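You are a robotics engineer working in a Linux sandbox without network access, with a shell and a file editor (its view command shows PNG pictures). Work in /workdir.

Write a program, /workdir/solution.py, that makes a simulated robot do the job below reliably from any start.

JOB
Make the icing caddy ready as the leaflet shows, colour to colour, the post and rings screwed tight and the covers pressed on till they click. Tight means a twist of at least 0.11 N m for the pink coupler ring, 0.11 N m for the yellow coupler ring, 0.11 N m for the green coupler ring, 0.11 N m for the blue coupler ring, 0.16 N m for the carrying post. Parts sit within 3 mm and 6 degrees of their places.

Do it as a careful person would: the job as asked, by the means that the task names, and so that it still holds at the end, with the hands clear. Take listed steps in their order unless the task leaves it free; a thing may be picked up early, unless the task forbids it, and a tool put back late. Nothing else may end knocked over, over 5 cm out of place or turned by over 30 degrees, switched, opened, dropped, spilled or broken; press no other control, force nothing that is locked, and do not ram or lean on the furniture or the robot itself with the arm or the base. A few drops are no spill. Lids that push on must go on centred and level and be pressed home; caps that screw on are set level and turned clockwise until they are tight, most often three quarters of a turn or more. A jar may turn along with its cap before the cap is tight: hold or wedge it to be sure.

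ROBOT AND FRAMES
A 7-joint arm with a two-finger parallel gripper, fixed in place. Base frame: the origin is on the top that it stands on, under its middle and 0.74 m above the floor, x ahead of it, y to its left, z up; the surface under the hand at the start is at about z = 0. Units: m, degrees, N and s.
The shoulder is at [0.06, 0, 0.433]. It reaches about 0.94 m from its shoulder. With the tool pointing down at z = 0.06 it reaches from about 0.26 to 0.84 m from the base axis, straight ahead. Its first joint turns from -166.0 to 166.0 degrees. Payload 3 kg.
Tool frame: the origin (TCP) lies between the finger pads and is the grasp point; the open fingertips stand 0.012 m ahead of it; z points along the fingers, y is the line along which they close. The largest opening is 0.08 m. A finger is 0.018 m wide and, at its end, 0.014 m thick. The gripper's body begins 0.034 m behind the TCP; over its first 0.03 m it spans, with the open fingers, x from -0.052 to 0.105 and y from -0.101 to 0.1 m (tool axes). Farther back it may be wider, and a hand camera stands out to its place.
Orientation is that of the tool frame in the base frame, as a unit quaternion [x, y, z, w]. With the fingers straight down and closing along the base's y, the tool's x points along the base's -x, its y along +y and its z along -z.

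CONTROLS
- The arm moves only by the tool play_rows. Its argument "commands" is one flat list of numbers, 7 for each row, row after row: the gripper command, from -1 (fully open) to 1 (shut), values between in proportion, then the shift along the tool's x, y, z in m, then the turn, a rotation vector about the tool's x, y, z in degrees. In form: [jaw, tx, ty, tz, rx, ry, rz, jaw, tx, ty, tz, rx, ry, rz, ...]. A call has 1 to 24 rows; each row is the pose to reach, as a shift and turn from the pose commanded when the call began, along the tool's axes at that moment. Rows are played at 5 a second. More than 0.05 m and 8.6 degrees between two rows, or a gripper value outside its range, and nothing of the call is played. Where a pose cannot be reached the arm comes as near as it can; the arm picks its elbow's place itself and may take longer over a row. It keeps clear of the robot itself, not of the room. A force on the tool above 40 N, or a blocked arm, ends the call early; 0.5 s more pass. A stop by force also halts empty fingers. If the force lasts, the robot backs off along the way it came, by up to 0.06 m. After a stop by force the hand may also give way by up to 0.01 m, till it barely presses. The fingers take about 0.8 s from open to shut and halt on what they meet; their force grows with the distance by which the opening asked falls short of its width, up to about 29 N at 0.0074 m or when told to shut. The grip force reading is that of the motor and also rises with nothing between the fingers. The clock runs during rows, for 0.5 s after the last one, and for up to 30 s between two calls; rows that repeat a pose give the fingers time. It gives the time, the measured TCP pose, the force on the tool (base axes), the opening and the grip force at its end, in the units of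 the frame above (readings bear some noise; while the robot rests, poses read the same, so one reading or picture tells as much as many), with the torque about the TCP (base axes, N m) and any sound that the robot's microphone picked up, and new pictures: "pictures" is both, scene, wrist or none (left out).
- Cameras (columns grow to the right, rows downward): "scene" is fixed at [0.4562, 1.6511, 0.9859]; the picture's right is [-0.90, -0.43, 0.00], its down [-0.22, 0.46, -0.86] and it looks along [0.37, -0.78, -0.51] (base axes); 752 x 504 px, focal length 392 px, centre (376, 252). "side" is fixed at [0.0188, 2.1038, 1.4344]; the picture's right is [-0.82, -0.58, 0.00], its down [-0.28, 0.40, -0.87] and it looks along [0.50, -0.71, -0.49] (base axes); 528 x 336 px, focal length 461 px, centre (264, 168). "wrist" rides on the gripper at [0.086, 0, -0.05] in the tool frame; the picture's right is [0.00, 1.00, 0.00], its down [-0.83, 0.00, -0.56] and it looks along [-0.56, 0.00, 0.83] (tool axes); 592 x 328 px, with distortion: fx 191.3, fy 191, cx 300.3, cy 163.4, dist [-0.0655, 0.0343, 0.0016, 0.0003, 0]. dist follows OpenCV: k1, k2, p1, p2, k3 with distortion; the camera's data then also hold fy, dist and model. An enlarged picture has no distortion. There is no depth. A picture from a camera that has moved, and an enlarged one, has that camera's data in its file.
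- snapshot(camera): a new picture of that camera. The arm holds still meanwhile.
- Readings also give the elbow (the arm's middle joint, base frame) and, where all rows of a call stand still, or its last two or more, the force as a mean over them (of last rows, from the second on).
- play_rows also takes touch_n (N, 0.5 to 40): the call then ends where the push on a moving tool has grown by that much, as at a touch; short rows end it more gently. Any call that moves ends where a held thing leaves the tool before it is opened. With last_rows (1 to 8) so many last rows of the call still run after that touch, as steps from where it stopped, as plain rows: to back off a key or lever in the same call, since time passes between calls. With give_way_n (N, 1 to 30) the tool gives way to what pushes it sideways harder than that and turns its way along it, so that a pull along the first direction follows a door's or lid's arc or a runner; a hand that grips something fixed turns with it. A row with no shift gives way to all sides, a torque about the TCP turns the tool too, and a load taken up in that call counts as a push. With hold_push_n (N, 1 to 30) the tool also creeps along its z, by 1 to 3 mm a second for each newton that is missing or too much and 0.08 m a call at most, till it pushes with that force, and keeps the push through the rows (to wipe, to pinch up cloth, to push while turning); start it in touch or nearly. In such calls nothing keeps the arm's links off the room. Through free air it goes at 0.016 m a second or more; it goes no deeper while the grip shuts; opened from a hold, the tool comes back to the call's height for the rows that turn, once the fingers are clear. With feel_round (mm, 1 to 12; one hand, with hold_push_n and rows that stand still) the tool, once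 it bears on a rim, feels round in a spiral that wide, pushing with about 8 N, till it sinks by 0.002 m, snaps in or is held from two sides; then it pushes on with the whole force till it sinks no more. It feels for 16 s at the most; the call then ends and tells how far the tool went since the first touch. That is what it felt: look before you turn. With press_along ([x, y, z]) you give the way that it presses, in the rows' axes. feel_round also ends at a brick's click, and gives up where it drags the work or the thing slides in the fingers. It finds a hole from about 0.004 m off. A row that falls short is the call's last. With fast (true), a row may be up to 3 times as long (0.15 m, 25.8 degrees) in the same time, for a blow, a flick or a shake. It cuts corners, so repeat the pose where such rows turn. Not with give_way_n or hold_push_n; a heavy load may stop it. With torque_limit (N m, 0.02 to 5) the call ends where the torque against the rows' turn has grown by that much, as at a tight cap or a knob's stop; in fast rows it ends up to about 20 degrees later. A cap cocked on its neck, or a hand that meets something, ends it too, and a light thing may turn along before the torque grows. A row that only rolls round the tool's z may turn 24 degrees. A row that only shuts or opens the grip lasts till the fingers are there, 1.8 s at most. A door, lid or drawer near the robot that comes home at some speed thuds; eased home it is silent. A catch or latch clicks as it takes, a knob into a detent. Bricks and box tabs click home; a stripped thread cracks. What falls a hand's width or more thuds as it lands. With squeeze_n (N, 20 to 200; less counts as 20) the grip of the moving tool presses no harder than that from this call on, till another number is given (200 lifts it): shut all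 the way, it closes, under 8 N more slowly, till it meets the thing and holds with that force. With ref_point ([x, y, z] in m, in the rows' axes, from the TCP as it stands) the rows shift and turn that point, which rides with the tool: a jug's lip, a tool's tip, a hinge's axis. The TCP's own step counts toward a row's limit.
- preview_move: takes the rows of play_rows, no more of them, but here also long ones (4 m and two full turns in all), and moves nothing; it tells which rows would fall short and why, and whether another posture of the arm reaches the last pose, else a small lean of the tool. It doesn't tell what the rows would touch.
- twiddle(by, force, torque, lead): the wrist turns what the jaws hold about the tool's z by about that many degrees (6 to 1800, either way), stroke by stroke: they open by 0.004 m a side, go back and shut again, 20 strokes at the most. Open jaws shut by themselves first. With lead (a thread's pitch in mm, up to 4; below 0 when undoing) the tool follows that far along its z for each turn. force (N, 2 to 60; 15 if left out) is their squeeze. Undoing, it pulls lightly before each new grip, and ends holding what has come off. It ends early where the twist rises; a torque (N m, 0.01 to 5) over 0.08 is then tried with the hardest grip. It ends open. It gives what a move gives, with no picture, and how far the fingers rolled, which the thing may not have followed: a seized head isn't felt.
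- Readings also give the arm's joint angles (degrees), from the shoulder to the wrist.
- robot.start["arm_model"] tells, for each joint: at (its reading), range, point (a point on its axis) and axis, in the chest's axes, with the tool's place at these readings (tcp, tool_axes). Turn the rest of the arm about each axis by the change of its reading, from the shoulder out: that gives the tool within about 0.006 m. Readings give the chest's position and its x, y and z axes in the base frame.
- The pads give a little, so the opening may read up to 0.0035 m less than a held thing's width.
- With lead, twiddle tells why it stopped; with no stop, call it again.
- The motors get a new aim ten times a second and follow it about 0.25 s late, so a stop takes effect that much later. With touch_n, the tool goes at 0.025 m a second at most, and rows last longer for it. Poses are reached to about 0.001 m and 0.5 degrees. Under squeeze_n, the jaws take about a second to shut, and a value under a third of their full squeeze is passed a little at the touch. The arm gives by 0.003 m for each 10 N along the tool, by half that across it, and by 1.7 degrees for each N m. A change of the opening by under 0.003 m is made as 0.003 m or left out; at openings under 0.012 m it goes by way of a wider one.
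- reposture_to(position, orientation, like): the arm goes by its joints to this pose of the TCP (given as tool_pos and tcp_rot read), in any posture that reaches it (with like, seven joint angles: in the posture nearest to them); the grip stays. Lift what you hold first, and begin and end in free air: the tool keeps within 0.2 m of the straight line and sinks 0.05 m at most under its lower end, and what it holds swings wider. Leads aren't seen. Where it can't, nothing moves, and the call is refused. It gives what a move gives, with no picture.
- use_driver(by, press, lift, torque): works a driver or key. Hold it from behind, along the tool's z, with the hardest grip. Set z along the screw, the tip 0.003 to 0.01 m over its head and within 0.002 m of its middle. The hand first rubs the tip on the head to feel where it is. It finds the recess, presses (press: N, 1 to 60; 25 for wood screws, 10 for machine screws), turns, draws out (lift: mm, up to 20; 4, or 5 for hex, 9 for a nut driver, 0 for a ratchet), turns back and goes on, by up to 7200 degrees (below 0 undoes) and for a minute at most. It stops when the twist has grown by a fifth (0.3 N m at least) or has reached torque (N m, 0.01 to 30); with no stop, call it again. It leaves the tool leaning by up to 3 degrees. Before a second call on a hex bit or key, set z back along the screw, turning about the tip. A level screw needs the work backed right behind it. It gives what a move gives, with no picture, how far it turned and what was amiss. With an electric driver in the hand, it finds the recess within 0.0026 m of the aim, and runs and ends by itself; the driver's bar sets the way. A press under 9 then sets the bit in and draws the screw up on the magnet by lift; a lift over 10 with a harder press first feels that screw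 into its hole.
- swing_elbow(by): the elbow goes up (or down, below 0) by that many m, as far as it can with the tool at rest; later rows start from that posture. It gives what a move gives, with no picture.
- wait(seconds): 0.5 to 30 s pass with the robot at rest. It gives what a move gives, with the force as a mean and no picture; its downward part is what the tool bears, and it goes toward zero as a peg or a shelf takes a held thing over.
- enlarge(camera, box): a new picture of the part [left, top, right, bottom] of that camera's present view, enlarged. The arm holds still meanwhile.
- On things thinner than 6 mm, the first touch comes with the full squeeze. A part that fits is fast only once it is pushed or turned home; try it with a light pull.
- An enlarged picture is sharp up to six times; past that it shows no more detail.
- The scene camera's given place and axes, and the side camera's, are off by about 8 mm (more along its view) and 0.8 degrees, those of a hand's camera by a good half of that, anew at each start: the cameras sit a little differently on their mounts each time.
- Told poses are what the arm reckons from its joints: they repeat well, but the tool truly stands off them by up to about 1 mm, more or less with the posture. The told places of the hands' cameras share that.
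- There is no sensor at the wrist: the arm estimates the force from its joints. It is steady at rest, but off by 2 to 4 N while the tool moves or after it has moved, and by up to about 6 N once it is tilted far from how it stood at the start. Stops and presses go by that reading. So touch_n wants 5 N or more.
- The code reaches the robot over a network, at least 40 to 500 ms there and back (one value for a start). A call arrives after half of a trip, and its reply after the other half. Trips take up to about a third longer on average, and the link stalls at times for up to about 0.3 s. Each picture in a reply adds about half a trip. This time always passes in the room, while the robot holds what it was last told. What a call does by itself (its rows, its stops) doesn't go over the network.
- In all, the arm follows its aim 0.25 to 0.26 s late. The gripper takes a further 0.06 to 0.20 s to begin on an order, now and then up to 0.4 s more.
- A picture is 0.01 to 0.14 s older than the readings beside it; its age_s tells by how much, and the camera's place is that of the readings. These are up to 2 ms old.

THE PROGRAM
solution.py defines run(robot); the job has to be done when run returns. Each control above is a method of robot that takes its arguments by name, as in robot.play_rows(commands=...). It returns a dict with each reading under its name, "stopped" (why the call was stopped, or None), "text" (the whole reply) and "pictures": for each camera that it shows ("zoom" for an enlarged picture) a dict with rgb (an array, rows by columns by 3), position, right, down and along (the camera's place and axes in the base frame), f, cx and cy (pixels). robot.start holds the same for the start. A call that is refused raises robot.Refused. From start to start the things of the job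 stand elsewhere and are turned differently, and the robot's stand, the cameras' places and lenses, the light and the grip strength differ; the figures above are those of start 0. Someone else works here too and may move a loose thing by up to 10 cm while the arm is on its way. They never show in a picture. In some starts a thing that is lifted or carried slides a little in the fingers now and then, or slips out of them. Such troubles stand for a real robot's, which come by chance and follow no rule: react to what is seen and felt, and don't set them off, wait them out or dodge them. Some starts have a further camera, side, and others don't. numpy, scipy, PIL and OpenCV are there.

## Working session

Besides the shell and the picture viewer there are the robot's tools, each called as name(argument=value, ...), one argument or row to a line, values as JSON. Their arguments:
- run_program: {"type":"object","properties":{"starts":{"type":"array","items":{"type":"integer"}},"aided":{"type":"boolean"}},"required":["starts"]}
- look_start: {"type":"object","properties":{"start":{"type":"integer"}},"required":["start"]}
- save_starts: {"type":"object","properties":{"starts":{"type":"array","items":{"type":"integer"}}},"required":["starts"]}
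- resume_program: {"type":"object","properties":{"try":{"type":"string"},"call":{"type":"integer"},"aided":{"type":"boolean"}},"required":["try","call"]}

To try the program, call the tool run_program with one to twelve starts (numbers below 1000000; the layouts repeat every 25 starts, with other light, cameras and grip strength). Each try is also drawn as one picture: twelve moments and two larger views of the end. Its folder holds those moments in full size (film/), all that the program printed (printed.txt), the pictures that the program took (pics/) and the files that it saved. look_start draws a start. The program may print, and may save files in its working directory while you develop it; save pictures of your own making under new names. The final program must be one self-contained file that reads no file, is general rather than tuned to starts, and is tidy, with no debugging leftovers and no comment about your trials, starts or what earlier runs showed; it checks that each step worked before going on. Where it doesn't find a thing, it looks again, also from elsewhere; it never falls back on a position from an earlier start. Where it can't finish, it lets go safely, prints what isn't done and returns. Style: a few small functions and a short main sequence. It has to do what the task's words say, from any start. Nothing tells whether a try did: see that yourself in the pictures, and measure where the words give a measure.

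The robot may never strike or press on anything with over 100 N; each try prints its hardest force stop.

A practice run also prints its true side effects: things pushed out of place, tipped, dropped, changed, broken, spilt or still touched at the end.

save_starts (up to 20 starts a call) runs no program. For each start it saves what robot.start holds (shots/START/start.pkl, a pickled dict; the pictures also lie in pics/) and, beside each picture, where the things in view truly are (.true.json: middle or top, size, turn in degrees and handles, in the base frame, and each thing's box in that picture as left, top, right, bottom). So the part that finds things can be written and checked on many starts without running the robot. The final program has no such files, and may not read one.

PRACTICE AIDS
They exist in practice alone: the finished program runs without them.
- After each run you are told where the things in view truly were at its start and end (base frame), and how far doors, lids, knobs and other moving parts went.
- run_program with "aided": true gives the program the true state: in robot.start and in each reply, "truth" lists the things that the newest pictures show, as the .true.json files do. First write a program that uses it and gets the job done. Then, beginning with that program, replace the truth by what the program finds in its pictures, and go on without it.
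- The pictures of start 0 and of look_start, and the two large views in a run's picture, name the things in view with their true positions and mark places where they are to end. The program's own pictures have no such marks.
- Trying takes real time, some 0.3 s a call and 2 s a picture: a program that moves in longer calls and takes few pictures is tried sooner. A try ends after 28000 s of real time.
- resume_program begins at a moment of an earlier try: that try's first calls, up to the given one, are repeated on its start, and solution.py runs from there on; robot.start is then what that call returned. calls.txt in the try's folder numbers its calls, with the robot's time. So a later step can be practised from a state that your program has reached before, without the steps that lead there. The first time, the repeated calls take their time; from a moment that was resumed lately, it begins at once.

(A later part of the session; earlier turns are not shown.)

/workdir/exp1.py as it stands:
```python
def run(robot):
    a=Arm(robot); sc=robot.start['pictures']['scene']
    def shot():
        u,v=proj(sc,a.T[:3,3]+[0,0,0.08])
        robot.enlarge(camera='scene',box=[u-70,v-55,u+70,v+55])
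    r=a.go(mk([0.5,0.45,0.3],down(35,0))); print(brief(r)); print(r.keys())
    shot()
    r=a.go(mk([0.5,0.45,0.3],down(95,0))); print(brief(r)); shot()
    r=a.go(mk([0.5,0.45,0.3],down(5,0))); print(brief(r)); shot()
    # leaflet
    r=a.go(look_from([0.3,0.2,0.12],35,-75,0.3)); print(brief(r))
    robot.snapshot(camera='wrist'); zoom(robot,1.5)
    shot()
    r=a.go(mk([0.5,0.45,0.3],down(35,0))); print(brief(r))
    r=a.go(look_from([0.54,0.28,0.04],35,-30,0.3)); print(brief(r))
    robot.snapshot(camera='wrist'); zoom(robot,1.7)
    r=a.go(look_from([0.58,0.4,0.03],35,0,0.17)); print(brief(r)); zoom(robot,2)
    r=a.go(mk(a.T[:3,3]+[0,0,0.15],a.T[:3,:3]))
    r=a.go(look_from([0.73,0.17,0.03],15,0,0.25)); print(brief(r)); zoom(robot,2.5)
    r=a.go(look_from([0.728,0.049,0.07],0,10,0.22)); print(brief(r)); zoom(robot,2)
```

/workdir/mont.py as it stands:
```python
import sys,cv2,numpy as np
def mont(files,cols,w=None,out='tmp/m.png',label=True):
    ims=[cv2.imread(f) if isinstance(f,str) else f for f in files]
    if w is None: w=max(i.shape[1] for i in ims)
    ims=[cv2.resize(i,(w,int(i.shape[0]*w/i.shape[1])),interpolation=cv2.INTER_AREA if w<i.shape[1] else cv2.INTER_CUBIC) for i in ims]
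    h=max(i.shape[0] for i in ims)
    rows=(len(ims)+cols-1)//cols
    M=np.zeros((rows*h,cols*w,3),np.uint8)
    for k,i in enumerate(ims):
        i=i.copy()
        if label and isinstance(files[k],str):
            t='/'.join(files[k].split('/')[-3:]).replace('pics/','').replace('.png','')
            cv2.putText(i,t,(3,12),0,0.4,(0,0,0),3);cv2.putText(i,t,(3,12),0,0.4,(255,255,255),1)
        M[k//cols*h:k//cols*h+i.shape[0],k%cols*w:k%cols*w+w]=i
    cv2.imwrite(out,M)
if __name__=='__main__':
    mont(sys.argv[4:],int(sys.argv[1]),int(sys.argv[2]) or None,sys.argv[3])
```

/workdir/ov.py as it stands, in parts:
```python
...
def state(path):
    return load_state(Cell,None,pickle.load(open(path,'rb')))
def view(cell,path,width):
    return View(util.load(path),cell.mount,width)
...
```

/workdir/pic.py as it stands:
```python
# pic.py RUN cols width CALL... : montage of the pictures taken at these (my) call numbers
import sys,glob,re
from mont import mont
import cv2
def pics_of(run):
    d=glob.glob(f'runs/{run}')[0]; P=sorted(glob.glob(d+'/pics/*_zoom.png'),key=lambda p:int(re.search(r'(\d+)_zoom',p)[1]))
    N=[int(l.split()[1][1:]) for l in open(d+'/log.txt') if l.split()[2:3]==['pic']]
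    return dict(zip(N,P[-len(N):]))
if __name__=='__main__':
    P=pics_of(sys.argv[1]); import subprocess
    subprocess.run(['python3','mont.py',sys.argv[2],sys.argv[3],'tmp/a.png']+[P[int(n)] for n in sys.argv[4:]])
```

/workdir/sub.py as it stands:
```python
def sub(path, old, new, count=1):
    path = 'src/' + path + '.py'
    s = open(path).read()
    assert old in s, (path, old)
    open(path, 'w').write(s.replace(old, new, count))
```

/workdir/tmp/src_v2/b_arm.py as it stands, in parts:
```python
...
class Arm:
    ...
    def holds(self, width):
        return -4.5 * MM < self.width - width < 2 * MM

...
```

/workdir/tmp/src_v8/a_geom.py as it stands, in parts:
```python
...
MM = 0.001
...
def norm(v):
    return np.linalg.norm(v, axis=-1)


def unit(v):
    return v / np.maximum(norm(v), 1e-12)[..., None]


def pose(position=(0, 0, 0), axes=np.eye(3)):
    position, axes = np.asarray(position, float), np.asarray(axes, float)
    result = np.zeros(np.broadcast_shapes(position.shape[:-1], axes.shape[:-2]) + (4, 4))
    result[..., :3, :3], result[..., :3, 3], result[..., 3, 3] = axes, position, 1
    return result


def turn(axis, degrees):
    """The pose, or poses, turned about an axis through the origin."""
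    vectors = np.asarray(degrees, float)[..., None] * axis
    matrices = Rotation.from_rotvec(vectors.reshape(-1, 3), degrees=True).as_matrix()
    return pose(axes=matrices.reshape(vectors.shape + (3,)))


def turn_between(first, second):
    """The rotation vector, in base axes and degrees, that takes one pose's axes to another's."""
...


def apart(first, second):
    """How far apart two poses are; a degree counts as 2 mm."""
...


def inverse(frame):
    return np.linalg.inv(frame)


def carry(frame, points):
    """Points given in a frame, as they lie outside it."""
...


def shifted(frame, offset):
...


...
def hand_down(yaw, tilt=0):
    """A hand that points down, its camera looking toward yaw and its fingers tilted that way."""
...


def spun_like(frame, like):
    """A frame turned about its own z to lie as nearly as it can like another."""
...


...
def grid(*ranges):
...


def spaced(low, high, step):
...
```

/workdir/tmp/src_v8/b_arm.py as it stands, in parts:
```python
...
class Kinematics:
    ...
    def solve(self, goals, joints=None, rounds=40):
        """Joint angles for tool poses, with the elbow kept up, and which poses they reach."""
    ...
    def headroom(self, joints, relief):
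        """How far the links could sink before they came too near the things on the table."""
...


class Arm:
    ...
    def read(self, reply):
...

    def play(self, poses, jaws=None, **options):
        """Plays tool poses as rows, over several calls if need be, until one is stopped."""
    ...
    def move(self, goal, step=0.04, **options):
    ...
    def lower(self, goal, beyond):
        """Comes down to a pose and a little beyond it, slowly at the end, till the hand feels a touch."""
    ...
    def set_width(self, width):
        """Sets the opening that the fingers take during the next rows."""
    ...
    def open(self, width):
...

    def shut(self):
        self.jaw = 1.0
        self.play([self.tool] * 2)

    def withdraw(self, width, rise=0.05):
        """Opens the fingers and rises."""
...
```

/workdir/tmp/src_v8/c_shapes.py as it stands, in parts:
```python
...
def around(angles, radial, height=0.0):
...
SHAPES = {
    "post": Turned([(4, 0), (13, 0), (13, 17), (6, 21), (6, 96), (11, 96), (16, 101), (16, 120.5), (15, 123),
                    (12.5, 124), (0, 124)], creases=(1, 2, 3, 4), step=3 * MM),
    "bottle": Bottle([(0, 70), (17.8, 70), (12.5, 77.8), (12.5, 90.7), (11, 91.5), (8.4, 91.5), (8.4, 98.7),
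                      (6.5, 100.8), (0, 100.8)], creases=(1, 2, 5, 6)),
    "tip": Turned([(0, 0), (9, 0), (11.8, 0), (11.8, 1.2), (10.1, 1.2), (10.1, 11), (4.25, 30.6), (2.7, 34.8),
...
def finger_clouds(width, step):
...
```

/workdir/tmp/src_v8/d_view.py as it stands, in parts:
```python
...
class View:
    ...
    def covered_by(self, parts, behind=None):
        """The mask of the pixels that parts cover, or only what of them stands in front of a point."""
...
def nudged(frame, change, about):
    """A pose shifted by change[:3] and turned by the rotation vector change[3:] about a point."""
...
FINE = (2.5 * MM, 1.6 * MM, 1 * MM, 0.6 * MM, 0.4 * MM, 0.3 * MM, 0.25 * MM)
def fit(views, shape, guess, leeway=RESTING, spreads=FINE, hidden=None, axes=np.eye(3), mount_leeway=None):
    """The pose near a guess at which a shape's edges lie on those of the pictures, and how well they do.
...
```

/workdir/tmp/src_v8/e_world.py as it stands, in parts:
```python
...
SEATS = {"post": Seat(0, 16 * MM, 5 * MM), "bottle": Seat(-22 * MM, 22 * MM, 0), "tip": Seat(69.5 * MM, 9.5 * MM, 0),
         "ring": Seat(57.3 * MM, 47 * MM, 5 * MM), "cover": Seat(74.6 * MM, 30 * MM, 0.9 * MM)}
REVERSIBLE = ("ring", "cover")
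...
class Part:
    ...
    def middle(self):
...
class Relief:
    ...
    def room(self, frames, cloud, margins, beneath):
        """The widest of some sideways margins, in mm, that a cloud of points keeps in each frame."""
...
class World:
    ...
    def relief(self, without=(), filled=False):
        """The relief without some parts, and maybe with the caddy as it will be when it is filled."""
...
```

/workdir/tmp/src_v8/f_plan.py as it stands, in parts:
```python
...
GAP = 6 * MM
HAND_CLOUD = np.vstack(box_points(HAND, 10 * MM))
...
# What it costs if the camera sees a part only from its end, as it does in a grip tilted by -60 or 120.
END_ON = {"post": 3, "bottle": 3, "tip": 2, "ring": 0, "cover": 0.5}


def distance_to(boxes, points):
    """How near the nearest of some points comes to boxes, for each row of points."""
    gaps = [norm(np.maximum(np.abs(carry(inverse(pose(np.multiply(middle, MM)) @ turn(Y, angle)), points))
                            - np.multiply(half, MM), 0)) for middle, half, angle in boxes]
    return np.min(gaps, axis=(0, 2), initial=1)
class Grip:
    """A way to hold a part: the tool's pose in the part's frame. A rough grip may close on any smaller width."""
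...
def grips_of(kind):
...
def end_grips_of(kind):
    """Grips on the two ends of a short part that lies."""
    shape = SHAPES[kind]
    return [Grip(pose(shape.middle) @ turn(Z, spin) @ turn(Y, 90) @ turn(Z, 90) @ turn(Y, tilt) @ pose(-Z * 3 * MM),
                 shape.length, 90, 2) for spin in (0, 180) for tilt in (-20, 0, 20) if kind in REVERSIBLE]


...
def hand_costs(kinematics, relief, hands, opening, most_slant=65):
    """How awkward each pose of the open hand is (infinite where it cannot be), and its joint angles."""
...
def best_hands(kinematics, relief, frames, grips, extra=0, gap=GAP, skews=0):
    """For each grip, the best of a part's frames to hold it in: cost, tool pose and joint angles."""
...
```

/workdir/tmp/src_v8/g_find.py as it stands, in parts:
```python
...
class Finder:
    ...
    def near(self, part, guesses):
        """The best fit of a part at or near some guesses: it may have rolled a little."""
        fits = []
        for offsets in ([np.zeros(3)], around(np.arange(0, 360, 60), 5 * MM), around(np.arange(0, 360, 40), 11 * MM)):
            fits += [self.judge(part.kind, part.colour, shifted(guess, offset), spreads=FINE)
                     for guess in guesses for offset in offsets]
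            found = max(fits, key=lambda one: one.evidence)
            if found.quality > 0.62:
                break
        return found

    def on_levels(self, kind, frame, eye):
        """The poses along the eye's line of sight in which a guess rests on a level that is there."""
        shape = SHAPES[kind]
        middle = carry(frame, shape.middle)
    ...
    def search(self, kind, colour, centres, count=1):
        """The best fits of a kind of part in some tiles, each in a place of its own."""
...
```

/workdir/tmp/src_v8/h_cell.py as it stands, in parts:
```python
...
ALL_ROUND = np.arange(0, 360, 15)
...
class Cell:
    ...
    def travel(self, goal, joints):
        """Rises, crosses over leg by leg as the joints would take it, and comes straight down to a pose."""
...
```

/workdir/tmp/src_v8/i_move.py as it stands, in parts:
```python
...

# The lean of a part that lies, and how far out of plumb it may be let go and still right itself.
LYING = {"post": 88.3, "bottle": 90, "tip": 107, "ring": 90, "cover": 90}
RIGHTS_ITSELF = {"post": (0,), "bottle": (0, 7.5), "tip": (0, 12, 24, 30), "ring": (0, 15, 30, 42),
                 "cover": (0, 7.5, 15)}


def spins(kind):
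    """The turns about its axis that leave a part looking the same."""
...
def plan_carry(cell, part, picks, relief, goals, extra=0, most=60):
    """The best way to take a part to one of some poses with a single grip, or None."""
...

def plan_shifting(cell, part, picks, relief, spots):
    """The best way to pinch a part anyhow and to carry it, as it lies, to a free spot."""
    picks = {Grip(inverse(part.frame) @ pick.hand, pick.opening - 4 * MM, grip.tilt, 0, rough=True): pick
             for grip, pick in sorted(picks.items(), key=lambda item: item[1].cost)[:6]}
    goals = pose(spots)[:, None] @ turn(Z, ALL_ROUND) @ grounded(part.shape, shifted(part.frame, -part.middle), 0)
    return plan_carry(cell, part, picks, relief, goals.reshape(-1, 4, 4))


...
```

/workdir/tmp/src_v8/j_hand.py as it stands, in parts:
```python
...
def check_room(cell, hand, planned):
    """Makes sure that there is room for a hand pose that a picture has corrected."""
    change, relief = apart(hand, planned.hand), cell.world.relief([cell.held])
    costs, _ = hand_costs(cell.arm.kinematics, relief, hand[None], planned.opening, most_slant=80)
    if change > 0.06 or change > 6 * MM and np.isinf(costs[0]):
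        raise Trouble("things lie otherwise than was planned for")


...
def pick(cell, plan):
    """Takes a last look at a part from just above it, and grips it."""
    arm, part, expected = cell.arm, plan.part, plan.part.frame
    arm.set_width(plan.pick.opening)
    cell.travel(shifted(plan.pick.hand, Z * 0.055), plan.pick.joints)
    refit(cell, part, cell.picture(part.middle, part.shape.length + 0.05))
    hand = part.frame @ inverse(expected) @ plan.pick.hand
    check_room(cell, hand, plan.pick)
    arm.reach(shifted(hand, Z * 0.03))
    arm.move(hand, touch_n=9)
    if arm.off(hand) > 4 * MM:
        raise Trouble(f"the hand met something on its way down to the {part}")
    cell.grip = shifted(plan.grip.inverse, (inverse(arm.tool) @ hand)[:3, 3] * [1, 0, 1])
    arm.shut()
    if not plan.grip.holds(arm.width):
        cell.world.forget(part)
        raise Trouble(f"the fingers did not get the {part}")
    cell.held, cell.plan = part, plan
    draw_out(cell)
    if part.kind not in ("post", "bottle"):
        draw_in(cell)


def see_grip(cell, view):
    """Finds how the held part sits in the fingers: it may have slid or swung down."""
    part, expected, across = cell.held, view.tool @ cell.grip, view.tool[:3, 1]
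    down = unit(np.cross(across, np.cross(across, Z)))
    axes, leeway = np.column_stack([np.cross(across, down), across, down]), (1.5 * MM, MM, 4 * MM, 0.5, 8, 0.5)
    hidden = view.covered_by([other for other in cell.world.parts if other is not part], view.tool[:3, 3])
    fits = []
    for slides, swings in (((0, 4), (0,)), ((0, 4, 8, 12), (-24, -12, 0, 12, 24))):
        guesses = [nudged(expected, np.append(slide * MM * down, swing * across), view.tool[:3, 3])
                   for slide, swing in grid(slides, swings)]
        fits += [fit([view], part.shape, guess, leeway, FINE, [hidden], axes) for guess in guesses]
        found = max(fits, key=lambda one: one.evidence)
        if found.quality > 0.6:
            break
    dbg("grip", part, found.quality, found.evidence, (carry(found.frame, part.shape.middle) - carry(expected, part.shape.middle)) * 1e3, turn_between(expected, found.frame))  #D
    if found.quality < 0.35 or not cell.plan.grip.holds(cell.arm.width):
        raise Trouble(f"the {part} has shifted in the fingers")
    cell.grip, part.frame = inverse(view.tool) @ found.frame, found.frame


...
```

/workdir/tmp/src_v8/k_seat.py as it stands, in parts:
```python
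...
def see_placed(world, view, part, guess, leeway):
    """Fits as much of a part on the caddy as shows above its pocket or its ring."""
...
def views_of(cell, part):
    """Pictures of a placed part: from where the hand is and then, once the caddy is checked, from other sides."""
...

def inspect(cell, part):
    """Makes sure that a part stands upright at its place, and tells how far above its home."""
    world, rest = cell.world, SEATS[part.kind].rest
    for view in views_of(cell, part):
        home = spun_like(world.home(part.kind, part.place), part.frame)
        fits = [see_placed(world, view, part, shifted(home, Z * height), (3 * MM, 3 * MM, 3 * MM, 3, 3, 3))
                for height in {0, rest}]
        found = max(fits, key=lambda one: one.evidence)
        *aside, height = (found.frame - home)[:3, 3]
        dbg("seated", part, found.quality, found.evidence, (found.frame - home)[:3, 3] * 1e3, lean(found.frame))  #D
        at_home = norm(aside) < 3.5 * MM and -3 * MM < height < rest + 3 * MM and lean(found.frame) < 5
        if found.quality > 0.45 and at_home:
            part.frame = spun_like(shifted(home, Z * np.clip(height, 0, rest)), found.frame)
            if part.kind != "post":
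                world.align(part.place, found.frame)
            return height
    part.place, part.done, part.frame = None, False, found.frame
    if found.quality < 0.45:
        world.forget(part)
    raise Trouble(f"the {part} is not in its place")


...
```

```bash
cd /workdir && cat > st_swing.py <<'E'
import glob,re,numpy as np
num=lambda x:[float(v) for v in re.findall(r'-?\d+\.?\d*(?:e-?\+?\d+)?',x)]
tot={}
for f in sorted(glob.glob('runs/02[3-9]*/log.txt')+glob.glob('runs/03*/log.txt')):
    L=open(f).read().split('\n'); plan=None; call=''
    for i,l in enumerate(L):
        t=l.split()
        if len(t)<3: continue
        if t[1].startswith('#'): call=t[1]
        if t[1]=='PLAN': plan=num(l[7:])
        if t[1]=='grip':
            kind=[k for k in('ring','cover','tip','post','bottle') if k in l][0]
            v=num(l[7:]); sw=np.linalg.norm(v[5:8]); tot[kind]=tot.get(kind,0)+1
            if kind in('ring','cover','tip') and (sw>3 or abs(v[4])>2):
                nxt=next((x for x in L[i:i+12] if ' seated ' in x or 'TROUBLE' in x),''); tc=next((x for x in L[i:i+8] if ' touch ' in x),'')
                print(f[5:16],call,kind,'tilt',plan[1],'q',v[0],'dz',v[4],'sw %.1f'%sw,'| touch',num(tc[7:])[2:3],'|',(num(nxt[7:])[4:6] if 'seated' in nxt else nxt[15:40]))
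print(tot)
E
python3 st_swing.py; sed -n 1,200p src/d_view.py | grep -n "def \|^class "; grep -n "def apart" -A4 src/a_geom.py
```

```text
023_start4/ #247 tip tilt -75.0 q 0.664 dz -6.1 sw 2.4 | touch [] | 
023_start4/ #260 tip tilt 0.0 q 0.703 dz -0.38 sw 3.1 | touch [-1.56] | [-0.46, 0.286]
024_start1/ #287 cover tilt -90.0 q 0.733 dz 0.7 sw 3.5 | touch [] | 
024_start1/ #984 cover tilt 52.5 q 0.818 dz -3.13 sw 7.5 | touch [-2.37] | [0.46, 0.394]
024_start3/ #174 tip tilt -75.0 q 0.709 dz -5.78 sw 2.4 | touch [] | 
024_start3/ #189 tip tilt 7.5 q 0.729 dz -0.27 sw 4.5 | touch [-1.85] | [-0.54, 0.788]
024_start3/ #235 tip tilt 0.0 q 0.697 dz -0.96 sw 4.1 | touch [-2.03] | [-0.21, 0.275]
024_start3/ #451 cover tilt 52.5 q 0.779 dz -1.85 sw 9.7 | touch [-0.13] | [0.76, 1.29]
024_start3/ #512 cover tilt 112.0 q 0.732 dz -2.97 sw 6.9 | touch [] | 
025_start11 #550 cover tilt 45.0 q 0.771 dz 0.06 sw 3.1 | touch [-0.54] | [-0.12, 0.364]
025_start11 #601 cover tilt -60.0 q 0.764 dz 0.23 sw 10.2 | touch [3.09] | [0.17, 0.795]
025_start12 #506 cover tilt -60.0 q 0.673 dz -2.58 sw 0.1 | touch [-0.27] | [-0.46, 0.483]
025_start6/ #230 tip tilt -45.0 q 0.64 dz 1.09 sw 15.5 | touch [12.13] | [-0.86, 0.358]
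025_start6/ #422 cover tilt -60.0 q 0.681 dz -0.83 sw 3.8 | touch [0.87] | [-0.92, 0.426]
026_start10 #191 tip tilt 0.0 q 0.656 dz -0.81 sw 3.1 | touch [-0.97] | [0.91, 0.843]
026_start11 #459 cover tilt 45.0 q 0.771 dz -0.4 sw 4.3 | touch [-0.05] | [0.59, 0.373]
026_start11 #487 cover tilt -60.0 q 0.726 dz 0.12 sw 5.2 | touch [0.9] | [-0.57, 0.427]
026_start8/ #330 ring tilt -52.5 q 0.721 dz 0.33 sw 4.4 | touch [1.28] | [5.42, 0.776]
026_start8/ #444 cover tilt -90.0 q 0.737 dz 0.18 sw 3.2 | touch [] | 
026_start8/ #458 cover tilt 45.0 q 0.696 dz -0.61 sw 6.9 | touch [1.23] | [1.15, 1.76]
026_start8/ #510 cover tilt 60.0 q 0.562 dz -1.15 sw 16.7 | touch [1.55] | [0.98, 1.92]
027_start13 #431 cover tilt -97.5 q 0.869 dz 0.56 sw 4.4 | touch [] | 
027_start14 #982 cover tilt 37.5 q 0.84 dz 0.43 sw 3.2 | touch [3.66] | [0.86, 1.68]
027_start15 #434 cover tilt -52.5 q 0.648 dz -3.29 sw 1.7 | touch [-0.44] | [3.38, 0.782]
028_start14 #271 tip tilt 0.0 q 0.587 dz 0.43 sw 13.0 | touch [] | things lie otherwise than
028_start14 #298 tip tilt 0.0 q 0.72 dz 0.42 sw 4.0 | touch [-0.23] | [0.28, 0.418]
028_start14 #314 tip tilt 0.0 q 0.711 dz 0.6 sw 3.6 | touch [-0.57] | [0.45, 0.158]
028_start16 #57 cover tilt -90.0 q 0.86 dz 0.38 sw 3.4 | touch [] | no post was found that th
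028_start18 #302 tip tilt 0.0 q 0.793 dz -2.64 sw 1.7 | touch [-0.27] | [0.93, 0.478]
028_start18 #441 ring tilt 0.0 q 0.803 dz -2.57 sw 0.3 | touch [0.18] | [5.55, 0.206]
028_start18 #570 cover tilt -97.5 q 0.502 dz 3.47 sw 21.5 | touch [] | things lie otherwise than
028_start18 #655 cover tilt 52.5 q 0.771 dz -0.88 sw 6.7 | touch [] | things lie otherwise than
029_start16 #529 cover tilt -105.0 q 0.841 dz 0.45 sw 4.7 | touch [] | 
029_start19 #310 ring tilt 37.5 q 0.657 dz -1.39 sw 4.9 | touch [] | things lie otherwise than
029_start19 #337 ring tilt 37.5 q 0.846 dz -0.8 sw 3.4 | touch [-0.7] | [4.99, 0.117]
029_start20 #562 cover tilt 45.0 q 0.751 dz -1.29 sw 4.5 | touch [0.04] | [0.62, 0.272]
029_start21 #321 ring tilt 0.0 q 0.811 dz -4.03 sw 0.1 | touch [-0.32] | [5.18, 0.309]
029_start21 #406 ring tilt -37.5 q 0.738 dz -0.37 sw 5.7 | touch [0.59] | [5.33, 1.25]
029_start21 #441 cover tilt 97.5 q 0.672 dz -2.62 sw 0.6 | touch [] | 
029_start21 #539 cover tilt 45.0 q 0.744 dz -0.56 sw 4.4 | touch [-0.51] | [0.92, 0.0657]
030_start23 #53 cover tilt -112.0 q 0.737 dz -3.82 sw 6.2 | touch [] | 
030_start23 #337 ring tilt -15.0 q 0.631 dz -12.15 sw 10.8 | touch [-0.54] | [5.36, 0.686]
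030_start23 #468 cover tilt -97.5 q 0.865 dz 0.92 sw 3.6 | touch [] | 
030_start23 #619 cover tilt -97.5 q 0.859 dz 1.09 sw 4.4 | touch [] | 
030_start44 #293 ring tilt 37.5 q 0.706 dz -1.72 sw 4.6 | touch [] | things lie otherwise than
030_start44 #320 ring tilt 37.5 q 0.687 dz -1.23 sw 4.7 | touch [] | things lie otherwise than
030_start44 #347 ring tilt 37.5 q 0.615 dz -2.51 sw 6.9 | touch [0.47] | [7.84, 7.83]
{'cover': 136, 'post': 47, 'bottle': 119, 'tip': 119, 'ring': 104}
9:def disc(radius):
13:def camera_pose(picture):
18:class Mount:
21:    def __init__(self, picture, tool):
26:    def box(self, target, zoom):
36:class View:
39:    def __init__(self, picture, mount, width):
47:    def camera(self):
51:    def eye(self):
54:    def project(self, points):
58:    def pixels_per_metre(self, point):
61:    def cover(self, clouds, margin=0.0):
71:    def covered_by(self, parts, behind=None):
77:    def shows(self, pixels, hidden=None, border=3):
83:    def sample(self, pixels, image=None):
88:    def edges(self, shape, frame, hidden=None):
96:    def nearest_edges(self, pixels, normals, spread):
111:    def hsv(self):
114:    def coloured(self, colour, board_hue):
121:    def gradients(self):
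126:    def corners(self, blur):
131:    def edge_maps(self, tolerance):
141:def edge_equations(view, shape, frame, spread, hidden):
159:def nudged(frame, change, about):
164:class Fit:
167:    def __init__(self, frame, matches):
178:def fit(views, shape, guess, leeway=RESTING, spreads=FINE, hidden=None, axes=np.eye(3), mount_leeway=None):
64:def apart(first, second):
65-    """How far apart two poses are; a degree counts as 2 mm."""
66-    return norm((second - first)[..., :3, 3]) + 2 * MM * norm(turn_between(first, second))
67-
68-
```

```bash
cd /workdir && python3 pic.py 030_start44 2 592 293 347 351 357
```

```text
(no output)
```

View /workdir/tmp/a.png

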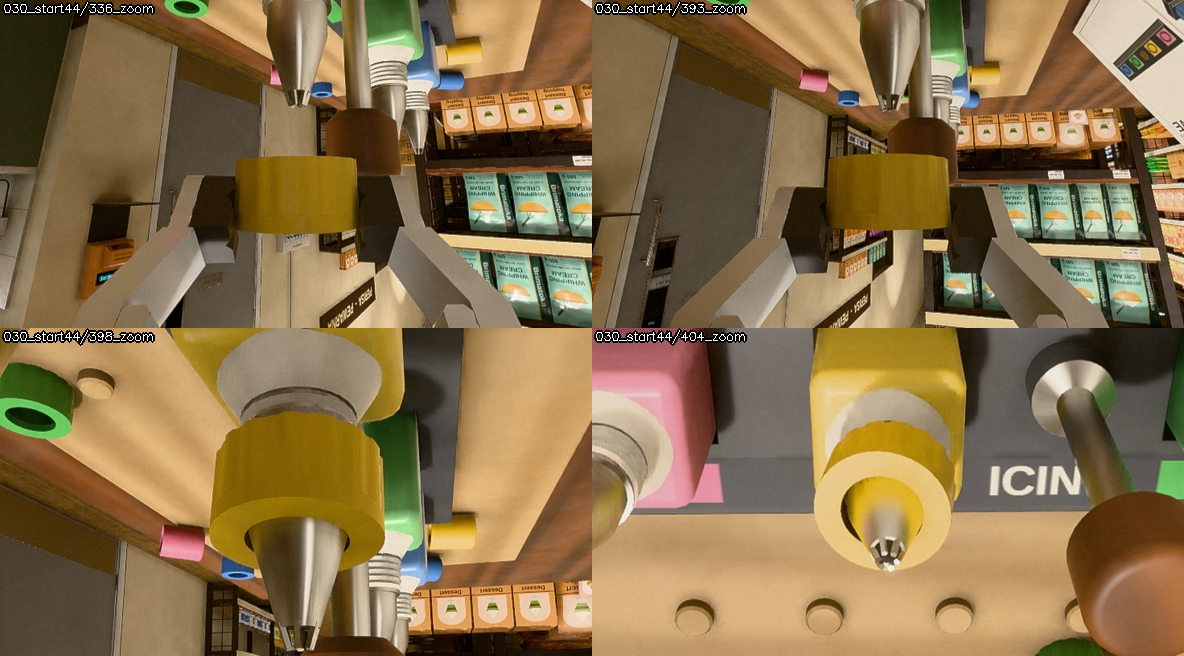

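```bash
cd /workdir && cat ov.py pic.py why.py; sed -n 136,205p src/d_view.py
```

```text
from solution import *
import util, pickle, glob
def state(path):
    return load_state(Cell,None,pickle.load(open(path,'rb')))
def view(cell,path,width):
    return View(util.load(path),cell.mount,width)
def image(v,k=2):
    return cv2.resize(np.clip(v.rgb[:,:,::-1],0,255).astype(np.uint8),None,fx=k,fy=k,interpolation=cv2.INTER_CUBIC)
def draw(im,v,shape,frame,col=(0,0,255),k=2):
    _,px,_=v.edges(shape,frame)
    for q in px: cv2.circle(im,tuple(((q+0.5)*k*8-4).astype(int)),8,col,-1,cv2.LINE_AA,3)
def sheet(ims,cols=2,path='tmp/a.png'):
    while len(ims)%cols: ims.append(ims[0]*0)
    cv2.imwrite(path,np.vstack([np.hstack(ims[i:i+cols]) for i in range(0,len(ims),cols)]))
# pic.py RUN cols width CALL... : montage of the pictures taken at these (my) call numbers
import sys,glob,re
from mont import mont
import cv2
def pics_of(run):
    d=glob.glob(f'runs/{run}')[0]; P=sorted(glob.glob(d+'/pics/*_zoom.png'),key=lambda p:int(re.search(r'(\d+)_zoom',p)[1]))
    N=[int(l.split()[1][1:]) for l in open(d+'/log.txt') if l.split()[2:3]==['pic']]
    return dict(zip(N,P[-len(N):]))
if __name__=='__main__':
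    P=pics_of(sys.argv[1]); import subprocess
    subprocess.run(['python3','mont.py',sys.argv[2],sys.argv[3],'tmp/a.png']+[P[int(n)] for n in sys.argv[4:]])
# why.py STATE NAME : what rules out the grips on a part
import sys
from ov import *
import solution
solution.dbg=print
np.set_printoptions(precision=3)
c=state(sys.argv[1]); w=c.world; K=c.arm.kinematics
p=[q for q in w.parts+w.blanks[::-1] if str(q)==sys.argv[2] and not q.place][0]
if p not in w.parts: w.parts.append(p)
print(p.middle, norm(p.middle), p.frame[:3,2], 'leaflet',carry(w.leaflet,LEAFLET_CORNERS).ravel())
for name,rel in (('all',w.relief()),('alone',w.relief([q for q in w.loose() if q is not p]))):
  for st in PLAIN+AWKWARD:
    frames=np.tile(p.frame@spins(p.kind),(len(st.skews),1,1)); skews=np.repeat(st.skews,len(spins(p.kind)))
    for width in {g.width for g in st.grips(p.kind)}:
        G=[g for g in st.grips(p.kind) if g.width==width]
        pads=frames@np.array([g.frame for g in G])[:,None]@pose(Z*6*MM)
        H=(pose(pads[...,:3,3],(turn(Z,skews)@pads)[...,:3,:3])@pose(-Z*6*MM)).reshape(-1,4,4)
        H=H[(180-lean(H)<65)]; H=H[rel.room(H,HAND_CORNERS,(5,),4*MM)>0]; n1=len(H)
        H=H[rel.room(H,np.vstack(finger_clouds(width+2*st.gap,3*MM)),(2,),0.6*MM)>0]; n2=len(H)
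        H=H[rel.room(H,HAND_CLOUD,(5,),4*MM)>0]; n3=len(H)
        if n3:
            J,ok=K.solve(H); hr=K.headroom(J[ok],rel) if ok.any() else [-1]
            miss=norm(K.chain(J)[0][:,:3,3]-H[:,:3,3]).min()
        else: ok,hr,miss=[],[-1],0
        print(name,st.grips.__name__,st.gap,width,'corner',n1,'finger',n2,'body',n3,'reach',sum(ok),'miss %.3f'%miss,'headroom %.3f'%max(hr))
        maps = [strength * (np.abs(wrap(direction - angle, 180)) < 20) for angle in range(0, 180, 15)]
        maps = [cv2.dilate(one, disc(int(tolerance))) for one in maps]
        return np.array([cv2.GaussianBlur(one, (0, 0), tolerance / 2) for one in maps])


def edge_equations(view, shape, frame, spread, hidden):
    """Normal equations for a small change of a shape's pose and of the camera's mount."""
    points, pixels, normals = view.edges(shape, frame, hidden)
    if not len(points):
        return np.zeros((12, 12)), np.zeros(12), np.zeros(0)
    middle = carry(frame, shape.middle)
    spread = max(spread * view.pixels_per_metre(middle), 1.0)
    offsets, match = view.nearest_edges(pixels, normals, spread)
    local = carry(inverse(view.camera), points)
    slant = -np.einsum("nk,nk->n", normals, local[:, :2]) / local[:, 2]
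    rate = np.column_stack([normals, slant]) * view.focal / local[:, 2:]
    in_base = rate @ view.camera[:3, :3].T
    rows = np.hstack([in_base, np.radians(np.cross(points - middle, in_base)),
                      -rate, -np.radians(np.cross(local, rate))])
    weighted = rows.T * match / (2 * spread) ** 2
    return weighted @ rows, weighted @ offsets, match


def nudged(frame, change, about):
    """A pose shifted by change[:3] and turned by the rotation vector change[3:] about a point."""
    return pose(about + change[:3]) @ turn(unit(change[3:]), norm(change[3:])) @ pose(-about) @ frame


class Fit:
    """A shape's pose, the share of its edges that pictures bear out, and how much speaks for it."""

    def __init__(self, frame, matches):
        self.frame, self.matches = frame, matches
        self.quality, self.evidence = matches.sum() / max(len(matches), 25), (matches - 0.4).sum()


RESTING = (0.02, 0.02, 0.05 * MM, 0.05, 0.05, 30)
PROPPED = (0.02, 0.02, 5 * MM, 8, 8, 30)
FREE = (0.02, 0.02, 0.02, 30, 30, 30)
FINE = (2.5 * MM, 1.6 * MM, 1 * MM, 0.6 * MM, 0.4 * MM, 0.3 * MM, 0.25 * MM)


def fit(views, shape, guess, leeway=RESTING, spreads=FINE, hidden=None, axes=np.eye(3), mount_leeway=None):
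    """The pose near a guess at which a shape's edges lie on those of the pictures, and how well they do.

    The leeway tells how far the guess may be off, in shifts along and turns about the given axes.
    With a mount_leeway the camera's mount is corrected at the same time.
    """
    frame, mount, count = guess, views[0].mount, 6 if mount_leeway is None else 12
    hidden, both = hidden or [None] * len(views), np.kron(np.eye(2), axes)
    prior = np.zeros((12, 12))
    prior[:6, :6] = both @ np.diag(np.power(leeway, -2.0)) @ both.T
    prior[6:, 6:] = np.diag(np.power(mount_leeway or FREE, -2.0))
    for spread in np.repeat(spreads, 2):
        squares, sides, matches = zip(*[edge_equations(view, shape, frame, spread, mask)
                                        for view, mask in zip(views, hidden)])
        middle = carry(frame, shape.middle)
        drift = np.concatenate([middle - carry(guess, shape.middle), turn_between(guess, frame),
                                mount.correction[:3, 3], turn_between(np.eye(4), mount.correction)])
        change = np.linalg.solve((sum(squares) + prior)[:count, :count], (sum(sides) - prior @ drift)[:count])
        frame = nudged(frame, change[:6], middle)
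        if mount_leeway:
            mount.correction = mount.correction @ nudged(np.eye(4), change[6:], np.zeros(3))
    return Fit(frame, np.concatenate(matches))


def refind_caddy(view, guess, hidden=None):
    """The best fit of the caddy within some centimetres of a guess."""
    fits = [fit([view], CADDY, guess @ pose(offset), spreads=(4 * MM, 2 * MM, MM), hidden=[hidden])
            for offset in grid(spaced(-0.012, 0.012, 0.012), spaced(-0.02, 0.02, 0.004), [0])]
```

```bash
cd /workdir && cat > t20.py <<'E'
import glob,re,sys
from ov import *
from pic import pics_of
num=lambda x:[float(v) for v in re.findall(r'-?\d+\.?\d*(?:e-?\+?\d+)?',x)]
for f in sorted(glob.glob('runs/02[6-9]*/log.txt')+glob.glob('runs/03*/log.txt')):
    run=f.split('/')[1]; L=open(f).read().split('\n'); P=None
    S=sorted(glob.glob(f'runs/{run}/state_*.pkl'))
    for i,l in enumerate(L):
        t=l.split()
        if len(t)<3: continue
        if t[1].startswith('#'):
            call=int(t[1][1:]); m=re.search(r' w(\d+\.\d) ',l)
            if m: width=float(m[1])/1e3
        if t[1]=='PLAN': plan=num(l[7:])
        if t[1]=='grip':
            kind=[k for k in('ring','cover','tip','post','bottle') if k in l][0]
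            v=num(l[7:]); sw=np.linalg.norm(v[5:8])
            if kind in('ring','cover','tip') and sw>3:
                P=P or pics_of(run)
                s=[x for x in S if int(x[-8:-4])>=call]
                if not s or call not in P: continue
                c=state(s[0]); V=view(c,P[call],width); shape=SHAPES[kind]
                found=V.tool@c.grip; exp=nudged(found,-np.array([*np.array(v[2:5])/1e3,*v[5:8]]),carry(found,shape.middle))
                across=V.tool[:3,1]; down=unit(np.cross(across,np.cross(across,Z))); axes=np.column_stack([np.cross(across,down),across,down])
                out=[]
                for lw in (8,0.05):
                    F=max((fit([V],shape,shifted(exp,s*MM*down),(1.5*MM,MM,4*MM,0.5,lw,0.5),FINE,None,axes) for s in(0,4)),key=lambda o:o.evidence)
                    out.append('q%.2f e%5.1f sw%5.1f dz%4.1f'%(F.quality,F.evidence,turn_between(exp,F.frame)@across,(carry(F.frame,shape.middle)-carry(exp,shape.middle))[2]*1e3))
                print(run,call,kind,plan[1],' | '.join(out))
E
python3 t20.py
```

```text
026_start10 191 tip 0.0 q0.66 e 14.1 sw  3.1 dz-0.8 | q0.64 e 13.1 sw  0.0 dz-0.6
026_start11 459 cover 45.0 q0.77 e 31.2 sw -4.3 dz-0.4 | q0.68 e 23.5 sw -0.0 dz-0.2
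026_start11 487 cover -60.0 q0.72 e 22.4 sw -5.2 dz 0.4 | q0.57 e  7.2 sw  0.0 dz-2.2
026_start8 330 ring -52.5 q0.72 e 29.2 sw  4.4 dz 0.3 | q0.60 e 13.3 sw  0.0 dz-0.9
026_start8 444 cover -90.0 q0.74 e 14.5 sw  3.2 dz 0.2 | q0.68 e 12.1 sw -0.0 dz-1.2
026_start8 458 cover 45.0 q0.70 e 24.9 sw -6.9 dz-0.6 | q0.69 e 23.3 sw  0.0 dz-0.2
026_start8 510 cover 60.0 q0.52 e 10.0 sw -1.1 dz-0.2 | q0.53 e 10.3 sw  0.0 dz 0.3
027_start13 431 cover -97.5 q0.87 e 17.4 sw  4.4 dz 0.6 | q0.75 e 13.4 sw  0.0 dz-1.1
027_start14 982 cover 37.5 q0.84 e 36.1 sw  3.2 dz 0.4 | q0.80 e 20.8 sw  0.0 dz 0.9
028_start14 271 tip 0.0 q0.51 e  5.9 sw  2.4 dz 1.0 | q0.51 e  5.6 sw  0.0 dz 1.2
028_start14 298 tip 0.0 q0.72 e 16.6 sw  4.0 dz 0.4 | q0.66 e 13.4 sw  0.0 dz 0.6
028_start14 314 tip 0.0 q0.71 e 16.8 sw  3.6 dz 0.6 | q0.64 e 13.1 sw  0.0 dz 0.6
028_start16 57 cover -90.0 q0.85 e 15.7 sw  3.4 dz 0.4 | q0.80 e 14.0 sw  0.0 dz-1.0
028_start18 570 cover -97.5 q0.41 e  0.2 sw  8.7 dz 1.6 | q0.23 e -6.0 sw  0.0 dz 0.0
028_start18 655 cover 52.5 q0.77 e 30.0 sw -6.7 dz-0.9 | q0.75 e 29.0 sw -0.0 dz 0.2
029_start16 529 cover -105.0 q0.84 e 16.3 sw  4.7 dz 0.5 | q0.78 e 15.7 sw -0.0 dz-0.9
029_start19 310 ring 37.5 q0.66 e 22.9 sw  4.9 dz-1.4 | q0.68 e 11.9 sw  0.0 dz-0.2
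029_start19 337 ring 37.5 q0.85 e 32.2 sw  3.4 dz-0.8 | q0.67 e  9.9 sw  0.0 dz 0.0
029_start20 562 cover 45.0 q0.75 e 30.2 sw -4.5 dz-1.3 | q0.73 e 27.6 sw -0.0 dz-0.7
029_start21 406 ring -37.5 q0.74 e 31.0 sw -5.7 dz-0.4 | q0.42 e  1.7 sw -0.0 dz-0.3
029_start21 539 cover 45.0 q0.74 e 28.8 sw -4.4 dz-0.6 | q0.71 e 23.8 sw -0.0 dz-0.1
030_start23 53 cover -112.0 q0.74 e 13.4 sw  6.2 dz-3.8 | q0.58 e  7.6 sw  0.0 dz-5.1
030_start23 337 ring -15.0 q0.22 e-13.9 sw  2.3 dz-1.6 | q0.21 e-15.2 sw  0.0 dz-3.6
030_start23 468 cover -97.5 q0.86 e 16.7 sw  3.6 dz 0.9 | q0.80 e 14.1 sw -0.0 dz-0.5
030_start23 619 cover -97.5 q0.86 e 16.5 sw  4.4 dz 1.1 | q0.80 e 13.9 sw  0.0 dz-0.6
030_start44 293 ring 37.5 q0.71 e 27.6 sw  4.6 dz-1.7 | q0.66 e 12.3 sw -0.0 dz-0.6
030_start44 320 ring 37.5 q0.69 e 25.5 sw  4.6 dz-1.2 | q0.63 e 10.6 sw  0.0 dz-0.2
030_start44 347 ring 37.5 q0.62 e 19.6 sw  6.9 dz-2.5 | q0.75 e 13.9 sw -0.0 dz-0.7
```

```bash
cd /workdir && cat > tmp/ed.py <<'E'
import sys; sys.path.insert(0,'.')
from sub import sub
sub('f_plan','''    return [Grip(pose(shape.middle) @ turn(Z, spin) @ turn(Y, 90) @ turn(Z, 90) @ turn(Y, tilt) @ pose(-Z * 3 * MM),
                 shape.length, 90, 2) for spin in (0, 180) for tilt in (-20, 0, 20) if kind in REVERSIBLE]
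''','''    above = pose(shape.middle) @ turn(Y, -LYING[kind]) @ pose(Z * (7 if kind == "tip" else 3) * MM)
    return [Grip(above @ hand_down(yaw, tilt), shape.length, 90, 2)
            for yaw in (90, 270) for tilt in (-20, -7, 0, 7, 20) if shape.length < 0.05]
''')
sub('f_plan','''END_ON = {"post": 3, "bottle": 3, "tip": 2, "ring": 0, "cover": 0.5}
''','''END_ON = {"post": 3, "bottle": 3, "tip": 2, "ring": 0, "cover": 0.5}

# The lean of a part that lies, and how far out of plumb it may be let go and still right itself.
LYING = {"post": 88.3, "bottle": 90, "tip": 107, "ring": 90, "cover": 90}
RIGHTS_ITSELF = {"post": (0,), "bottle": (0, 7.5), "tip": (0, 12, 24, 30), "ring": (0, 15, 30, 42),
                 "cover": (0, 7.5, 15)}
''')
sub('i_move','''
# The lean of a part that lies, and how far out of plumb it may be let go and still right itself.
LYING = {"post": 88.3, "bottle": 90, "tip": 107, "ring": 90, "cover": 90}
RIGHTS_ITSELF = {"post": (0,), "bottle": (0, 7.5), "tip": (0, 12, 24, 30), "ring": (0, 15, 30, 42),
                 "cover": (0, 7.5, 15)}
''','')
sub('i_move','''def plan_shifting(cell, part, picks, relief, spots):
    """The best way to pinch a part anyhow and to carry it, as it lies, to a free spot."""
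    picks = {Grip(inverse(part.frame) @ pick.hand, pick.opening - 4 * MM, grip.tilt, 0, rough=True): pick
             for grip, pick in sorted(picks.items(), key=lambda item: item[1].cost)[:6]}
''','''def sunk(cell, part, pick, relief):
    """A hold taken as low as there is room for, so that the fingers do not ride up on the part."""
    hands = shifted(pick.hand, -Z * spaced(0, 0.01, MM / 2)[:, None])
    free = np.logical_and.accumulate(np.isfinite(hand_costs(cell.arm.kinematics, relief, hands, pick.opening)[0]))
    hand = hands[max(0, free.sum() - 2)]
    tips = carry(hand, np.array([(0, side * pick.opening / 2, 12 * MM) for side in (-1, 1)]))
    height = tips[:, 2].max() - carry(part.frame, part.shape.skin)[:, 2].min()
    return pick._replace(hand=hand, cost=pick.cost + 10 * height / (part.middle[2] - tips[:, 2].max() + height))


def plan_shifting(cell, part, picks, relief, spots):
    """The best way to pinch a part anyhow and to carry it, as it lies, to a free spot."""
    now = cell.world.relief()
    pinches = [sunk(cell, part, pick, now) for pick in sorted(picks.values(), key=lambda pick: pick.cost)[:15]]
    picks = {Grip(inverse(part.frame) @ pick.hand, pick.opening - 4 * MM, 90, 0, rough=True): pick for pick in pinches}
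''')
sub('i_move','''    return plan_carry(cell, part, picks, relief, goals.reshape(-1, 4, 4))
''','''    return plan_carry(cell, part, picks, relief, goals.reshape(-1, 4, 4), most=6)
''')
sub('i_move','''    height = tips[:, 2].max() - carry(part.frame, part.shape.skin)[:, 2].min()
    return pick._replace(hand=hand, cost=pick.cost + 10 * height / (part.middle[2] - tips[:, 2].max() + height))
''','''    bottom = carry(part.frame, part.shape.skin)[:, 2].min()
    return pick._replace(hand=hand, cost=pick.cost + 10 * (tips[:, 2].max() - bottom) / (part.middle[2] - bottom))
''')
sub('b_arm','''    def shut(self):
        self.jaw = 1.0
        self.play([self.tool] * 2)
''','''    def shut(self, slowly=False):
        jaws, self.jaw = [*spaced(self.jaw, 1, 0.1)[1:]] if slowly else [1, 1], 1.0
        self.play([self.tool] * len(jaws), jaws)
''')
sub('j_hand','''    arm.shut()
    if not plan.grip.holds''','''    arm.shut(slowly=plan.grip.rough)
    if not plan.grip.holds''')
sub('j_hand','''    change, relief = apart(hand, planned.hand), cell.world.relief([cell.held])
    costs, _ = hand_costs(cell.arm.kinematics, relief, hand[None], planned.opening, most_slant=80)
    if change > 0.06 or change > 6 * MM and np.isinf(costs[0]):
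        raise''','''    change, relief, kinematics = apart(hand, planned.hand), cell.world.relief([cell.held]), cell.arm.kinematics
    joints, reached = kinematics.solve(hand[None], planned.joints)
    cloud = np.vstack([HAND_CLOUD, *finger_clouds(planned.opening, 3 * MM)])
    clear = reached & (relief.room(hand[None], cloud, (1,), 0) > 0) & (kinematics.headroom(joints, relief) > -0.02)
    if change > 0.06 or change > 6 * MM and not clear[0]:
        raise''')
sub('j_hand','''    axes, leeway = np.column_stack([np.cross(across, down), across, down]), (1.5 * MM, MM, 4 * MM, 0.5, 8, 0.5)
    hidden = view.covered_by([other for other in cell.world.parts if other is not part], view.tool[:3, 3])
    fits = []
    for slides, swings in (((0, 4), (0,)), ((0, 4, 8, 12), (-24, -12, 0, 12, 24))):
        guesses = [nudged(expected, np.append(slide * MM * down, swing * across), view.tool[:3, 3])
                   for slide, swing in grid(slides, swings)]
        fits += [fit([view], part.shape, guess, leeway, FINE, [hidden], axes) for guess in guesses]
        found = max(fits, key=lambda one: one.evidence)
        if found.quality > 0.6:
            break
''','''    axes = np.column_stack([np.cross(across, down), across, down])
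    hidden = view.covered_by([other for other in cell.world.parts if other is not part], view.tool[:3, 3])

    def best_fit(slides, swings, play):
        guesses = [nudged(expected, np.append(slide * MM * down, swing * across), view.tool[:3, 3])
                   for slide, swing in grid(slides, swings)]
        return max((fit([view], part.shape, guess, (1.5 * MM, MM, 4 * MM, 0.5, play, 0.5), FINE, [hidden], axes)
                    for guess in guesses), key=lambda one: one.evidence)

    level, swung = best_fit((0, 4), (0,), 0.05), best_fit((0, 4), (0,), 8)
    if max(level.quality, swung.quality) < 0.6:
        swung = best_fit((0, 4, 8, 12), (-24, -12, 0, 12, 24), 8)
    found = swung if swung.quality > level.quality + 0.06 else level
''')
sub('k_seat','''def inspect(cell, part):
    """Makes sure that a part stands upright at its place, and tells how far above its home."""
    world, rest = cell.world, SEATS[part.kind].rest
    for view in views_of(cell, part):
        home = spun_like(world.home(part.kind, part.place), part.frame)
        fits = [see_placed(world, view, part, shifted(home, Z * height), (3 * MM, 3 * MM, 3 * MM, 3, 3, 3))
                for height in {0, rest}]
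        found = max(fits, key=lambda one: one.evidence)
''','''def straighten(cell, part):
    """Grips a part that sits askew at its place, which levels it, eases it up and sets it down afresh."""
    arm, home = cell.arm, cell.world.home(part.kind, part.place)
    height, grips = (part.frame - home)[2, 3], [grip for grip in grips_of(part.kind) if grip.tilt == 0]
    frames = shifted(home, Z * height) @ spins(part.kind)
    crosswise = 50 * np.abs(frames[:, :3, 0] @ part.frame[:3, 2])
    part.moves += 1
    if holds := best_hands(arm.kinematics, cell.world.relief(), frames, grips, crosswise):
        grip, (_, hand, joints) = min(holds.items(), key=lambda item: item[0].cost + item[1][0])
        arm.set_width(grip.width + 2 * GAP)
        cell.travel(hand, joints)
        arm.shut(slowly=True)
        arm.move(shifted(hand, Z * 4 * MM))
        arm.lower(shifted(hand, Z * (SEATS[part.kind].rest - height)), 3 * MM)
        arm.withdraw(grip.width + 2 * GAP)


def see_seated(world, view, part, home):
    """Fits a part at or just above its home, or else cocked there."""
    rest = SEATS[part.kind].rest
    upright = [shifted(home, Z * height) for height in {0, rest}]
    cocked = [shifted(home, Z * (rest + 4 * MM)) @ turn(axis, 14) for axis in around(ALL_ROUND[::4], 1)]
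    for guesses in (upright, upright + cocked):
        found = max((see_placed(world, view, part, guess, (3 * MM, 3 * MM, 3 * MM, 3, 3, 3)) for guess in guesses),
                    key=lambda one: one.evidence)
        if found.quality > 0.45:
            break
    return found


def inspect(cell, part):
    """Makes sure that a part stands upright at its place, and tells how far above its home."""
    world, rest, fits = cell.world, SEATS[part.kind].rest, []
    for view in views_of(cell, part):
        home = spun_like(world.home(part.kind, part.place), part.frame)
        fits.append(found := see_seated(world, view, part, home))
''')
sub('k_seat','''    part.place, part.done, part.frame = None, False, found.frame
    if found.quality < 0.45:
''','''    found = max(fits, key=lambda one: one.evidence)
    part.done, part.frame = False, found.frame
    if found.quality > 0.55 and part.moves < 6:
        straighten(cell, part)
        return inspect(cell, part)
    part.place = None
    if found.quality < 0.45:
''')
E
python3 tmp/ed.py; grep -n "def hand_down" -A5 src/a_geom.py; grep -n "def around" -A6 src/a_geom.py; grep -n "def spaced" -A4 src/a_geom.py; grep -n "def solve" -A22 src/b_arm.py; ls runs/030_start44/state_03[3-6]*; cat res.sh; grep -n "" runs/030_start44/calls.txt | sed -n '348,353p' | cut -c1-100
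```

```text
96:def hand_down(yaw, tilt=0):
97-    """A hand that points down, its camera looking toward yaw and its fingers tilted that way."""
98-    return turn(Z, yaw) @ turn(Y, 180 - np.asarray(tilt))
99-
100-
101-def spun_like(frame, like):
119:def spaced(low, high, step):
120-    return np.linspace(low, high, int(np.ceil(abs(high - low) / step - 1e-6)) + 1)
37:    def solve(self, goals, joints=None, rounds=40):
38-        """Joint angles for tool poses, with the elbow kept up, and which poses they reach."""
39-        joints = self.first_guess(goals) if joints is None else joints + np.zeros((len(goals), 7))
40-        for done in range(rounds):
41-            tool, points, axes = self.chain(joints)
42-            error = np.hstack([goals[:, :3, 3] - tool[:, :3, 3], 0.3 * np.radians(turn_between(tool, goals))])
43-            rates = np.concatenate([np.cross(axes, tool[:, None, :3, 3] - points), 0.3 * axes], 2)
44-            wish = np.radians(joints) * [0, 0, -0.3, 0, 0, 0, 0] * (done < rounds - 6)
45-            rest = error - np.einsum("njk,nj->nk", rates, wish)
46-            square = np.swapaxes(rates, 1, 2) @ rates + 3e-4 * np.eye(6)
47-            step = np.degrees(wish + (rates @ np.linalg.solve(square, rest[..., None]))[..., 0])
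48-            step /= np.maximum(1, np.abs(step).max(1, keepdims=True) / 20)
49-            joints = np.clip(joints + step, self.low, self.high)
50-        return joints, norm(error) < 1 * MM
51-
52-    def slack(self, joints):
53-        """How many degrees the joint nearest to its limit has left."""
54-        return np.minimum(joints - self.low, self.high - joints).min(-1)
55-
56-    def strain(self, joints):
57-        """How awkward postures are: near a limit, with the elbow aside, the wrist straight or a link by the mast."""
58-        by_mast = norm(self.link_points(joints)[..., :2] - MAST).min(1)
59-        excesses = [(25 - self.slack(joints)) / 12, (np.abs(joints[:, 2]) - 10) / 12, (10 - joints[:, 5]) / 20,
runs/030_start44/state_0334.pkl
runs/030_start44/state_0336.pkl
runs/030_start44/state_0350.pkl
runs/030_start44/state_0360.pkl
#!/bin/bash
# res.sh statefile [exp.py] : build with embedded state
cat src/[a-z]_*.py dev.py > solution.py
python3 -c "
import base64,zlib,sys
print('STATE = pickle.loads(zlib.decompress(base64.b64decode(%r)))'%base64.b64encode(zlib.compress(open('$1','rb').read())))" >> solution.py
[ -n "$2" ] && cat $2 >> solution.py
true
348:348 859.7 s play_rows
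349:349 864.8 s play_rows
350:350 867.1 s play_rows
351:351 867.2 s enlarge
352:352 873.0 s play_rows
353:353 874.1 s play_rows
```

```bash
cd /workdir && echo "MOST_STEPS = 1" > tmp/exp1.py && ./res.sh runs/030_start44/state_0350.pkl tmp/exp1.py
```

```text
(no output)
```

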